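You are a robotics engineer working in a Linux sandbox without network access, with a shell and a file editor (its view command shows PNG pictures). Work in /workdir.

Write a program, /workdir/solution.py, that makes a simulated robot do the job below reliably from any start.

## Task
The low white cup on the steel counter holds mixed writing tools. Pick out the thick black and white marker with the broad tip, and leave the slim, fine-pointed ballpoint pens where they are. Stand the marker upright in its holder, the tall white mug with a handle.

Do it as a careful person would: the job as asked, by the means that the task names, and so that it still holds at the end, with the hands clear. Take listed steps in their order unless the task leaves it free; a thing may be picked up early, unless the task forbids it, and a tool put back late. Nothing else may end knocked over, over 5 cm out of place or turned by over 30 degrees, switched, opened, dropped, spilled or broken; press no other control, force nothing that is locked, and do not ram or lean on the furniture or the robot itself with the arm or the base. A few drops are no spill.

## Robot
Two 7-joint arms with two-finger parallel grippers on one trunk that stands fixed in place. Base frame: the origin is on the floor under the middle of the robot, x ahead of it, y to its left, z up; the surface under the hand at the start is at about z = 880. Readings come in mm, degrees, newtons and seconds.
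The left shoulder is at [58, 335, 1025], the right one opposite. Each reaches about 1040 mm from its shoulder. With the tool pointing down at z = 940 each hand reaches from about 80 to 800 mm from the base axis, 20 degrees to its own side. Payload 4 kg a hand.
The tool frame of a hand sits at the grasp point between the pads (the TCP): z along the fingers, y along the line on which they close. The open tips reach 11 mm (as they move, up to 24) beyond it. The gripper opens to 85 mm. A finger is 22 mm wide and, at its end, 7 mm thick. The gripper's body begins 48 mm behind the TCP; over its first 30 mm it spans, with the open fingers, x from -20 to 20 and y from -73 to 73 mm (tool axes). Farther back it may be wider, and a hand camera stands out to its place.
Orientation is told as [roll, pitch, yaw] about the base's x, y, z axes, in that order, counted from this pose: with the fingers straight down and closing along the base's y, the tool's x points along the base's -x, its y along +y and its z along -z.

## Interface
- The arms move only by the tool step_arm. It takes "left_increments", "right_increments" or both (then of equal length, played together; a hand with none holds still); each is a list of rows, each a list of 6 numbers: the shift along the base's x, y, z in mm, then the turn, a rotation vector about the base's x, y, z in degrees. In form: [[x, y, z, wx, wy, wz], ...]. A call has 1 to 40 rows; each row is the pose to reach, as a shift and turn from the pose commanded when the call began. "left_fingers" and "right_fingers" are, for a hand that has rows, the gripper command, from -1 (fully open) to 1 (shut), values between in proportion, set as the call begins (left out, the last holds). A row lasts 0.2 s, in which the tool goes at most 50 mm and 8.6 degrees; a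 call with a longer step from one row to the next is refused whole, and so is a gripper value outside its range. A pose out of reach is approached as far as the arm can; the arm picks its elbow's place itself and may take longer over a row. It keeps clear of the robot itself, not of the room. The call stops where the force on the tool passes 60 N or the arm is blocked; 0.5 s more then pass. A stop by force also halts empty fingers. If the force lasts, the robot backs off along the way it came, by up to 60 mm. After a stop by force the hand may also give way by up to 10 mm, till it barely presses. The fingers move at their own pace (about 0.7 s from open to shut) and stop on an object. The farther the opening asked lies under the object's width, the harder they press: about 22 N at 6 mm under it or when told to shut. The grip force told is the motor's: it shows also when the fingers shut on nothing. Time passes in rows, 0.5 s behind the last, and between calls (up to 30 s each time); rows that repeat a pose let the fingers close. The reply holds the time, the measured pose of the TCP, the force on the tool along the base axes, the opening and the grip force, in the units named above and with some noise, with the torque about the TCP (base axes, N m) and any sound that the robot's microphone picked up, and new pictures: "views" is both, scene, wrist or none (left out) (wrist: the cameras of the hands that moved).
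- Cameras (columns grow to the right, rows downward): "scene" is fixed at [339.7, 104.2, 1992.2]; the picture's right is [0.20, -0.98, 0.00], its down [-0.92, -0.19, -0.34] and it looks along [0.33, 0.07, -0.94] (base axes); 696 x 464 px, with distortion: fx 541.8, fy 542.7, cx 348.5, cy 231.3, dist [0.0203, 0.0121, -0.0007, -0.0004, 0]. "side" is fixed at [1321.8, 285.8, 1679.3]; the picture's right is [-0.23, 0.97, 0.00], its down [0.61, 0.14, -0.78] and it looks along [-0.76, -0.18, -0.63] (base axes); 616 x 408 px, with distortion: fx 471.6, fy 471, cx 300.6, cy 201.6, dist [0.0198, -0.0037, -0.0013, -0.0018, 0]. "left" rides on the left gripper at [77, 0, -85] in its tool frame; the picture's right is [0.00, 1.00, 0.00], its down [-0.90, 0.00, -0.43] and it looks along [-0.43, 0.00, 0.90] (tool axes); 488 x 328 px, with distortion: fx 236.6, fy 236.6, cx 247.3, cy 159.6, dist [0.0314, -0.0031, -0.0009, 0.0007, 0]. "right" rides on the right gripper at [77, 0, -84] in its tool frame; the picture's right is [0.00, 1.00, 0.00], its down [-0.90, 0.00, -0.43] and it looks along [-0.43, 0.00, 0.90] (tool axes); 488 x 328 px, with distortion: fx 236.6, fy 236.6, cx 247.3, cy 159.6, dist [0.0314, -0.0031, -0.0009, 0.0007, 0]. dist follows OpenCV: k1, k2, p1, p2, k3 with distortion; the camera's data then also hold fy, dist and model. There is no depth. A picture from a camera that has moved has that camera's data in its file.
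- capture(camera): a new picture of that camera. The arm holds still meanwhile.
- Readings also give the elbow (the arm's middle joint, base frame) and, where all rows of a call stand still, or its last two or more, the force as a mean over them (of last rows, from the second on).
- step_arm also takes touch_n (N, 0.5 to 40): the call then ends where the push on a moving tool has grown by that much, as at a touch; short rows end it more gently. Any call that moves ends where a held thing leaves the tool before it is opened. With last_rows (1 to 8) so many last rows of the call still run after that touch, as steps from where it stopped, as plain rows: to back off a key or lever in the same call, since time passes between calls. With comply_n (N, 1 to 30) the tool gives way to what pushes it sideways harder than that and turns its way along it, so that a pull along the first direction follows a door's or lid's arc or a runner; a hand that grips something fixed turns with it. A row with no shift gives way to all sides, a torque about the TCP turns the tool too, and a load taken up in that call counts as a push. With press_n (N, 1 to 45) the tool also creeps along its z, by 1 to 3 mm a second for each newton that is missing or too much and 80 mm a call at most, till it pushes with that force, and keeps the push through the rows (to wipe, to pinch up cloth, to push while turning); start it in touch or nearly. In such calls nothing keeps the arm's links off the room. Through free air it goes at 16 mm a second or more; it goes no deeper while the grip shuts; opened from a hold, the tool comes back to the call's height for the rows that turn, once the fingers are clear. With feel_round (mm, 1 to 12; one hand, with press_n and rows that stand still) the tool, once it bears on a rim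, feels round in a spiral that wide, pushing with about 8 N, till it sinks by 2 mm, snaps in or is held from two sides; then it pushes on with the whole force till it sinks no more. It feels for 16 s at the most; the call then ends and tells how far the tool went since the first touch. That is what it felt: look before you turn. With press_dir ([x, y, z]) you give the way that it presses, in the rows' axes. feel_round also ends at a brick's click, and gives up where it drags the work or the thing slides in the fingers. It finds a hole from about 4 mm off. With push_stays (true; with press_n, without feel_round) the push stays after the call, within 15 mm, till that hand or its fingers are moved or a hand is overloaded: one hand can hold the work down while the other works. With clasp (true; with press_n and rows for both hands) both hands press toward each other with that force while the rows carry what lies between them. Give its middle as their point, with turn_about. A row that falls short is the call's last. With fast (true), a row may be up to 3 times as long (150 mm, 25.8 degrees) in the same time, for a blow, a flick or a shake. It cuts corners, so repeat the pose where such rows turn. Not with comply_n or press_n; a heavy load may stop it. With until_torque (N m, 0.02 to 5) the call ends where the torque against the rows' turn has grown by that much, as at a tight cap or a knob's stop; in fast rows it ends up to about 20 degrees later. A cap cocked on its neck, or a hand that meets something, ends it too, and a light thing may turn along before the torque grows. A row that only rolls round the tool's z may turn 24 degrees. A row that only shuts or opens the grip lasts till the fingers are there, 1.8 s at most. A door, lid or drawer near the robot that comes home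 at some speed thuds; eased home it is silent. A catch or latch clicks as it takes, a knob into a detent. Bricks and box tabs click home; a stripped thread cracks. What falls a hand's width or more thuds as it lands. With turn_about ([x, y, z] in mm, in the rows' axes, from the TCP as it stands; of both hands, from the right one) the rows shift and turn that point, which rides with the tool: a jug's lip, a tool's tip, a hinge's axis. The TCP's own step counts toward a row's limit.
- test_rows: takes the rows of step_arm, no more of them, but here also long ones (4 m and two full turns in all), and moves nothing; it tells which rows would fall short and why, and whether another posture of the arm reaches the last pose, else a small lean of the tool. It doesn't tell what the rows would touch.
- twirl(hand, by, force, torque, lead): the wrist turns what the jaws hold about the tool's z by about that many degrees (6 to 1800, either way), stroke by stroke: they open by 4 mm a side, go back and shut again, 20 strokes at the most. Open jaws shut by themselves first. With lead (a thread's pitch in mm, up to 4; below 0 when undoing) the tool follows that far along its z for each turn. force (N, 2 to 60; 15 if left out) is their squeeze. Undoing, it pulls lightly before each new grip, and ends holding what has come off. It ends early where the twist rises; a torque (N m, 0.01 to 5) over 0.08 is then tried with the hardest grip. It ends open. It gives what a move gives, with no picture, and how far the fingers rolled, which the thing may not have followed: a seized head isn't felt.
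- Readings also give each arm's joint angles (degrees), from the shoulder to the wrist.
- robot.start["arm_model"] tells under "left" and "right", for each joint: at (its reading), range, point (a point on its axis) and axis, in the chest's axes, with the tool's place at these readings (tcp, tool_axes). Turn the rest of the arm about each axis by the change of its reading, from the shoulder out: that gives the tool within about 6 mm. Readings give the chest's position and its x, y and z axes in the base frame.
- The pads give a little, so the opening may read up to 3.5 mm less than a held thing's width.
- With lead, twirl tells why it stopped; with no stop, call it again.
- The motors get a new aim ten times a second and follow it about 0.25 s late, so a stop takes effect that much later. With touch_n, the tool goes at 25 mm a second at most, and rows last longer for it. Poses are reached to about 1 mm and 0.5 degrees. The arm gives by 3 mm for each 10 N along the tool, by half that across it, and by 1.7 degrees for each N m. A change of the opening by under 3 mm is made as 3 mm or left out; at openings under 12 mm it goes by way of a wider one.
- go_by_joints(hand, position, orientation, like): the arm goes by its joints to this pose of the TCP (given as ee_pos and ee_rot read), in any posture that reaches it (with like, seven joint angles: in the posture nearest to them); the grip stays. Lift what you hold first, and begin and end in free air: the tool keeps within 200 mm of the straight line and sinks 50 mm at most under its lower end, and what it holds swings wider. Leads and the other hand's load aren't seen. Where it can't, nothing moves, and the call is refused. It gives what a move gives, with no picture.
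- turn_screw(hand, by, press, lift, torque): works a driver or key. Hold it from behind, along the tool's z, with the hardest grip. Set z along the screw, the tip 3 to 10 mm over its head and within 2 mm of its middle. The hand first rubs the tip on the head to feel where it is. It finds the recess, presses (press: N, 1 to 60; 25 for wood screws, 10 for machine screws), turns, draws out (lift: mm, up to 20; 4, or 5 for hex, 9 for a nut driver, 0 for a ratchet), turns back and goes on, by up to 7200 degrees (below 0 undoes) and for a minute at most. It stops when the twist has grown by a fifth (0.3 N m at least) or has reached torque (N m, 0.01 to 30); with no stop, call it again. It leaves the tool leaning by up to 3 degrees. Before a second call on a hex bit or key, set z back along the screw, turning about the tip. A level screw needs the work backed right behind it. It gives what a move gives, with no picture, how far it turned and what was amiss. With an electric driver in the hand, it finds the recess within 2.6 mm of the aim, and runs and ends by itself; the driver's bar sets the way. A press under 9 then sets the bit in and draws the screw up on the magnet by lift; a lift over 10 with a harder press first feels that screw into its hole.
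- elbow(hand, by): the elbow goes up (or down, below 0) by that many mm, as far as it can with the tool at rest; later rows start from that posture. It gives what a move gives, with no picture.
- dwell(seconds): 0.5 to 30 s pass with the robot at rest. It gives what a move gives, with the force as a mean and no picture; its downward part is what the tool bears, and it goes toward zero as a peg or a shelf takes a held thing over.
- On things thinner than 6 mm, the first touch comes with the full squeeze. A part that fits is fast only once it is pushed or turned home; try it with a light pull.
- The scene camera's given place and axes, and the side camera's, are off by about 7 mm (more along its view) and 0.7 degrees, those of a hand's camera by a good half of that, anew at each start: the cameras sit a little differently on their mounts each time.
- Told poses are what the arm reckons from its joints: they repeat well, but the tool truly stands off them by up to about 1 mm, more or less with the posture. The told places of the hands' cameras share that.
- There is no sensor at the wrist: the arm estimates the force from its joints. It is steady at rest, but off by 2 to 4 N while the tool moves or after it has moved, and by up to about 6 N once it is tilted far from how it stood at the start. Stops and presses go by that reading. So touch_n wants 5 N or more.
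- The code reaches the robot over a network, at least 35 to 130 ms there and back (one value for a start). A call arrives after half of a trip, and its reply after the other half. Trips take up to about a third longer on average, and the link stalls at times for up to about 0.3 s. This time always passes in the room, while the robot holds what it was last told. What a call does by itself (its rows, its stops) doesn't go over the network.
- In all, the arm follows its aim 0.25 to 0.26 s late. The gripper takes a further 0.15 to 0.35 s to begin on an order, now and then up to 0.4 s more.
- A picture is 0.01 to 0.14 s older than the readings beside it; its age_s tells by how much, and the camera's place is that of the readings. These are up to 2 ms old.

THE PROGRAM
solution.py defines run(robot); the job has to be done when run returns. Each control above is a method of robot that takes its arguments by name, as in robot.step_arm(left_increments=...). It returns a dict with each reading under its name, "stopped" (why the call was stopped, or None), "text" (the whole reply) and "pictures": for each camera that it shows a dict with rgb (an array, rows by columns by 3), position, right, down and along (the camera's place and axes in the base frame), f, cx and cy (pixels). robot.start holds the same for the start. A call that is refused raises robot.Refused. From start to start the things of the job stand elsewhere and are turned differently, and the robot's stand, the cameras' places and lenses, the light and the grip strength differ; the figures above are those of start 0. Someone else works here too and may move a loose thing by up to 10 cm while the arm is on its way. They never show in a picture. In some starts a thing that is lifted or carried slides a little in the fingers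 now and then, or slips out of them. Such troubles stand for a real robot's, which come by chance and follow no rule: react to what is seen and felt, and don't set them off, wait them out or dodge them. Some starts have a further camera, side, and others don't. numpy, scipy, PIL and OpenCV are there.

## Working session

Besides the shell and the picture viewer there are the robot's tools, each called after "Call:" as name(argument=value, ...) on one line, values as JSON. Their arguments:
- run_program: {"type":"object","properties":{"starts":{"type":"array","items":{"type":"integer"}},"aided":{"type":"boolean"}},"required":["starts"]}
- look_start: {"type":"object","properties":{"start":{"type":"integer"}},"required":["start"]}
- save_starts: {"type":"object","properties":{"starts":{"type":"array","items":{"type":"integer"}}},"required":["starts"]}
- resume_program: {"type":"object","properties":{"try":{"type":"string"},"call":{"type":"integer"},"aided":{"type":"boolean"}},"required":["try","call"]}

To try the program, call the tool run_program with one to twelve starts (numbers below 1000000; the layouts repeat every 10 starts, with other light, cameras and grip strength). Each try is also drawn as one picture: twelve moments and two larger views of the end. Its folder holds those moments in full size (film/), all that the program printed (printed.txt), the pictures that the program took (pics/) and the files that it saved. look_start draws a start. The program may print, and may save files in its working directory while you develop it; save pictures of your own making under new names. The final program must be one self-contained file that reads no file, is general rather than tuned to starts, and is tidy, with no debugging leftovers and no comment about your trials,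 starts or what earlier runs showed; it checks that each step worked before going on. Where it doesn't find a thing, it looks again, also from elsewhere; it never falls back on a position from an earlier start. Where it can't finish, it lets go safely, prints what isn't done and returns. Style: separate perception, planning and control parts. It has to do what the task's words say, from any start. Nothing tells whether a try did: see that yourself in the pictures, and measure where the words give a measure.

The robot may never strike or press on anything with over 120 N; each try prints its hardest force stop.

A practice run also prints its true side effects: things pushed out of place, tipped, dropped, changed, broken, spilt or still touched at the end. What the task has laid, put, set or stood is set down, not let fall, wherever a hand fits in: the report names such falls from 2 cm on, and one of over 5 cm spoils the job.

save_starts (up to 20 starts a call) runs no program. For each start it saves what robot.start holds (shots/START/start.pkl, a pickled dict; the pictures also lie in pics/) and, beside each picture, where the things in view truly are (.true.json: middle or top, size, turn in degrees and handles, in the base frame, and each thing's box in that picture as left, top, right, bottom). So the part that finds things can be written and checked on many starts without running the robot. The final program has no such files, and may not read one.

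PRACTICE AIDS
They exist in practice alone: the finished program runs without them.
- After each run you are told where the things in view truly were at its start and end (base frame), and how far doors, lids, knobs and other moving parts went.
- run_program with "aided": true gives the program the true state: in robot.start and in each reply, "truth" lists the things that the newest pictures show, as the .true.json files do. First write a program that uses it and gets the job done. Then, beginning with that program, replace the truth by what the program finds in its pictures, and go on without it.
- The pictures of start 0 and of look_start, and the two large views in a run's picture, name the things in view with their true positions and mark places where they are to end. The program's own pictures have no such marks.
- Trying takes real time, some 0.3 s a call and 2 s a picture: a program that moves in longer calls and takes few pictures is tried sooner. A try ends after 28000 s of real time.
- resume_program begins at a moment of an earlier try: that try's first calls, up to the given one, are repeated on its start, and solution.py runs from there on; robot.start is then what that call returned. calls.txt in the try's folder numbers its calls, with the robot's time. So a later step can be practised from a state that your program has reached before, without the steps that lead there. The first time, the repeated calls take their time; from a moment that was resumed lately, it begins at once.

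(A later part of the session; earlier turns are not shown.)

```bash
cd /workdir/dev && cat p3.py && cat rep.py && cat data.py
```

```text
# ================================ Planning ================================

SHOULDER = np.array([58.0, -335.0, 1025.0])
WRIST_TO_TCP, WRIST_REACH = 309.5, 727.0
TOOL_DOWN = np.diag([-1.0, 1.0, -1.0])
LOOK_TILT = 40.0
SURVEY_Z, CARRY_Z = 1180.0, 1150.0
WIDE_OPENING, PICK_OPENING, RELEASE_OPENING = 85.0, 38.0, 29.0
APPROACH = 70.0
# Joint angles with the elbow up and every joint far from its limits.
EASY_POSTURE = [-15.0, 25.0, -30.0, 85.0, 20.0, 40.0, -15.0]


def bearing_of(point):
    """The level direction from the working arm's shoulder to a point, as an angle."""
    return np.degrees(np.arctan2(point[1] - SHOULDER[1], point[0] - SHOULDER[0]))


def level(heading):
    return np.array([np.cos(np.radians(heading)), np.sin(np.radians(heading)), 0.0])


def frame(z, toward_x):
    y = unit(np.cross(z, toward_x))
    return np.stack([np.cross(y, z), y, z], axis=1)


def looking(at, heading):
    """The tool tilted toward a heading, its camera on top."""
    tilt = np.radians(LOOK_TILT)
    return Pose(np.array(at, float), frame(np.sin(tilt) * level(heading) - np.cos(tilt) * UP, UP))


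def stretch(pose):
    """How far the wrist is from the shoulder."""
    return np.linalg.norm(pose.at - WRIST_TO_TCP * pose.axes[:, 2] - SHOULDER)


def within_reach(pose):
    """The pose, drawn level toward the shoulder as far as the arm needs."""
    while stretch(pose) > WRIST_REACH - 5:
        pose = pose.shifted(-5 * level(bearing_of(pose.at)))
    return pose


def survey_poses():
    """Overlapping places to look from: along the middle of the counter, then nearer, then farther."""
    lanes = ((570, (-300, -190, -80, 30, 140)), (440, (110, 0, -110, -220, -330, -440)),
             (700, (-440, -330, -220, -110, 0, 110)))
    return [within_reach(looking((x, y, SURVEY_Z), 0)) for x, ys in lanes for y in ys]


def poses_to_see(target, height):
    """Two poses side by side whose camera has a point in clear view."""
    heading = bearing_of(target) / 2
    middle = within_reach(looking(np.r_[target[:2], height] - 95 * level(heading), heading))
    return [within_reach(middle.shifted(aside * level(heading + 90))) for aside in (55, -55)]


def between(a, b, share):
    rotation = Rotation.from_matrix(b.axes @ a.axes.T).as_rotvec(degrees=True)
    return Pose(a.at + share * (b.at - a.at), turn(share * rotation) @ a.axes)


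def tool_boxes(opening):
    """Low and high corners of boxes around fingers, links, body and camera, on the tool's +y side."""
    half, tip = opening / 2, finger_tip(opening)
    return np.array([[(-11, half, tip - 14), (11, half + 8, tip)],
                     [(-12, half, tip - 38), (12, half + 15, tip - 14)],
                     [(-20, half, -48), (20, half + 35, tip - 36)],
                     [(-20, 0, -78), (20, 73, -48)],
                     [(-42, 0, -310), (42, 50, -78)],
                     [(20, 0, -118), (102, 40, -72)]], float)


def clearance(pose, opening, obstacles):
    """The least distance from the hand to any of the points."""
    local = pose.to_local(obstacles)
    local[:, 1] = np.abs(local[:, 1])
    boxes = tool_boxes(opening)[:, :, None]
    outside = np.maximum(np.maximum(boxes[:, 0] - local, local - boxes[:, 1]), 0)
    return np.sqrt(np.min(np.sum(outside ** 2, axis=-1), initial=1e6))


def headroom(pose, opening):
    """The height of the hand's lowest corner over the counter."""
    boxes = tool_boxes(opening)
    slope = pose.axes[2] * [1, -np.sign(pose.axes[2, 1]), 1]
    return pose.at[2] + np.min(boxes * slope, axis=1).sum(1).min() - COUNTER_Z


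def wall_points(vessel):
    heights = np.arange(0, vessel.rim[2] - COUNTER_Z, 12)[:, None, None]
    wall = vessel.rim + vessel.outer * level_circle(60) - heights * UP
    return np.r_[wall.reshape(-1, 3), vessel.rim + vessel.inner * level_circle(60)]


def mug_points(mug):
    """The mug's wall, and every place where its handle may be."""
    sweep = [mug.rim + radius * level_circle(60) - drop * UP for radius, drop in ((58, 10), (72, 18), (82, 45))]
    return np.concatenate([wall_points(mug)] + sweep)


def standing(held, tip, heading):
    """The tool pose that holds the marker upright with its tip at a point, the fingers along a heading."""
    in_tool = frame(held.axis, np.array([0.0, 0.0, 1.0]))
    axes = frame(UP, level(heading)) @ in_tool.T
    return Pose(tip - axes @ held.point(MARKER_LENGTH), axes)


def set_down_pose(held, mug, heading):
    """The tip on the middle of the mug's floor, or as near over it as the hand's room allows."""
    pose = standing(held, mug.rim - MUG_DEPTH * UP - 2 * level(heading), heading)
    while clearance(pose, RELEASE_OPENING, wall_points(mug)) < 2.5:
        pose = pose.shifted(UP)
    return pose


@dataclass
class Grasp:
    """A way to take the marker. The tool's z is slant off the marker's axis and rolled round it from
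    straight above; side tells whether the camera is toward the blunt end (1) or the tip (-1). The
    marker crosses the tool's z at depth beyond the TCP, from_end down its length."""
    slant: float
    roll: float
    side: int
    depth: float
    from_end: float

    def held(self):
        slant = np.radians(self.slant)
        axis = np.array([self.side * np.sin(slant), 0.0, -np.cos(slant)])
        return Marker(np.array([0.0, 0.0, self.depth]) + self.from_end * axis, axis)

    def pose(self, marker):
        held = self.held()
        above = unit(across(UP - 0.01 * level(bearing_of(marker.end)), marker.axis))
        outward = turn(self.roll * marker.axis) @ above
        axes = frame(marker.axis, -outward) @ frame(held.axis, np.array([0.0, 0.0, 1.0])).T
        return Pose(marker.end - axes @ held.end, axes)

    def way_in(self, marker):
        """Above the approach's start, at its start, and at the marker."""
        pose = self.pose(marker)
        start = pose.shifted(-APPROACH * pose.axes[:, 2])
        return within_reach(start.shifted(np.maximum(1070 - start.at[2], 0) * UP)), start, pose

    def way_out(self, marker):
        """Just off whatever the marker rests on, and clear above it."""
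        pose = self.pose(marker)
        clear = pose.shifted(30 * marker.axis + (1020 - marker.point(MARKER_LENGTH)[2] - 30 * marker.axis[2]) * UP)
        return pose.shifted(8 * marker.axis + 25 * UP), within_reach(clear)


def plan_grasps(marker, obstacles, mug):
    """The grasps that are in reach, clear of everything and let the marker be stood in the mug; best first."""
    rated = []
    for slant, side, depth in itertools.product((40, 50, 60, 70, 80), (1, -1), (0, 8, 15, 19, 22)):
        from_end = 24.0 if slant <= 50 else 18.0
        held = Grasp(slant, 0, side, depth, from_end).held()
        hover = held.to_base(set_down_pose(held, mug, 0)).point(MARKER_LENGTH)[2] - (mug.rim[2] - MUG_DEPTH)
        for roll in np.arange(-150, 151, 7.5) if hover < 12 else ():
            grasp = Grasp(slant, roll, side, depth, from_end)
            pose = grasp.pose(marker)
            if stretch(pose) > WRIST_REACH or min(headroom(pose, PICK_OPENING), headroom(pose, 15)) < 1:
                continue
            cost = ((slant - 40) / 10 + (1 - side) + depth / 8 + hover / 4 + abs(roll) / 60
                    + max(stretch(pose) - WRIST_REACH + 25, 0) / 15)
            rated.append((cost, grasp))
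    rated.sort(key=lambda item: item[0])
    for margin in (7, 3):
        for _, grasp in rated:
            above, start, pose = grasp.way_in(marker)
            path = [(above, WIDE_OPENING), (start, WIDE_OPENING)]
            path += [(between(pose, start, share), PICK_OPENING) for share in (0, 0.25, 0.5, 0.75)]
            path += [(between(pose, grasp.way_out(marker)[1], share), PICK_OPENING) for share in (0.2, 0.4)]
            if all(clearance(*step, obstacles) > margin for step in path):
                yield grasp


def stands_in(marker, mug):
    low, high = sorted((marker.end, marker.point(MARKER_LENGTH)), key=lambda end: end[2])
    return (np.linalg.norm((low - mug.rim)[:2]) < mug.outer and low[2] < mug.rim[2] - MUG_DEPTH + 20
            and angle_between(high - low, UP) < 35)
"""python rep.py 006 : one line per run from the logs"""
import sys; sys.path.insert(0,'/workdir/dev')
from data import *
import os,re
for d in sorted(glob.glob(f'/workdir/runs/{sys.argv[1]}_start*'),key=lambda d:int(d.split('start')[1])):
    if not os.path.exists(d+'/log.pkl'): print(d,'no log'); continue
    L=pickle.load(open(d+'/log.pkl','rb')); o=[os.path.basename(d),len(L),f"{L[-1]['clock']:.0f}s"]
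    hold=[];mugs=[];mks=[]
    for i,r in enumerate(L):
        t=tmarker(r); m=tmug(r)
        if m is not None and (not mugs or np.linalg.norm(m-mugs[-1][1])>3): mugs.append((i,m[:2].tolist() and m))
        if t: mks.append(t)
        if t and 11<r['right_grip_width']<25 and 'right' in r.get('pictures',{}):
            R=Rotation.from_euler('xyz',r['right_ee_rot'],degrees=True).as_matrix()@DOWN
            hold.append((i,(np.array(t['centre'])-r['right_ee_pos'])@R))
    if hold: o+=['drift',[(i,(h-hold[0][1]).round().astype(int).tolist()) for i,h in hold if np.linalg.norm(h-hold[0][1])>3]]
    if len(mugs)>1: o+=['MUG MOVED',[(i,m[:2].tolist()) for i,m in mugs]]
    if mks and mugs: o+=['end',(np.array(mks[-1]['centre'])-mugs[-1][1]).astype(int).tolist(),'tilt',mks[-1]['tilt']]
    w=[r['right_grip_width'] for r in L if r['right_grip_force']>5]
    if w: o+=['w',min(w),max(w),'F',max(r['right_grip_force'] for r in L)]
    N=open(d+'/notes.txt').read(); o+=[re.findall(r'roll=\D*\d*\(([-\d.]+)',N),'touch' if re.search(r'down .*stopped',N) else 'NO TOUCH']
    P=open(d+'/printed.txt').read().strip().replace('\n',' | '); o+=['ok' if P.startswith('Done') else P[:400]]
    print(*o)
import pickle, glob, numpy as np, cv2, sys
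from scipy.spatial.transform import Rotation
np.set_printoptions(precision=2,suppress=True,linewidth=170)
DOWN=np.diag([-1.,1.,-1.])
def things(r):
    T=r.get('truth',[]); return T if isinstance(T,list) else T['things']
def tmarker(r):
    t=[t for t in things(r) if t['name']=='board marker']; return t[0] if t else None
def tmug(r):
    t=[t for t in things(r) if t['name']=='mug' and 'top' in t]; return np.array(t[0]['top']) if t else None
def logs(pat='runs/003_start*'):
    return {d:pickle.load(open(d+'/log.pkl','rb')) for d in sorted(glob.glob('/workdir/'+pat))}
def mkview(S,r,cam='right'):
    tool=S.Pose(np.array(r[cam+'_ee_pos']),Rotation.from_euler('xyz',r[cam+'_ee_rot'],degrees=True).as_matrix()@DOWN)
    return S.View(r['pictures'][cam],tool,r[cam+'_grip_width'])
def tagged(S,L,*tags):
    return [mkview(S,r) for t in tags for r in L if r.get('tag')==t and 'right' in r.get('pictures',{})]
def draw(view,pts,k=3,col=(0,255,0),im=None):
    if im is None: im=cv2.resize(view.rgb[...,::-1].clip(0,255).astype(np.uint8),None,fx=k,fy=k,interpolation=cv2.INTER_CUBIC)
    for u,v in pts: cv2.circle(im,(int(round((u+.5)*k-.5)),int(round((v+.5)*k-.5))),1,col,-1)
    return im
def drawshape(view,shape,k=3,im=None,col=(0,255,0)):
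    uv,n,c=shape.edges(view).in_picture(view); return draw(view,uv[c>0],k,col,im)
def crop(im,uv,k,h):
    P=cv2.copyMakeBorder(im,h,h,h,h,0); u,v=(np.clip(np.array(uv)*k,0,np.array(im.shape[1::-1])-1)).astype(int); return P[v:v+2*h,u:u+2*h].copy()
def axis(yaw,el):
    y,e=np.radians([yaw,el]); return np.array([np.cos(y)*np.cos(e),np.sin(y)*np.cos(e),np.sin(e)])
def yawel(a): return np.degrees([np.arctan2(a[1],a[0]),np.arcsin(a[2])])
```

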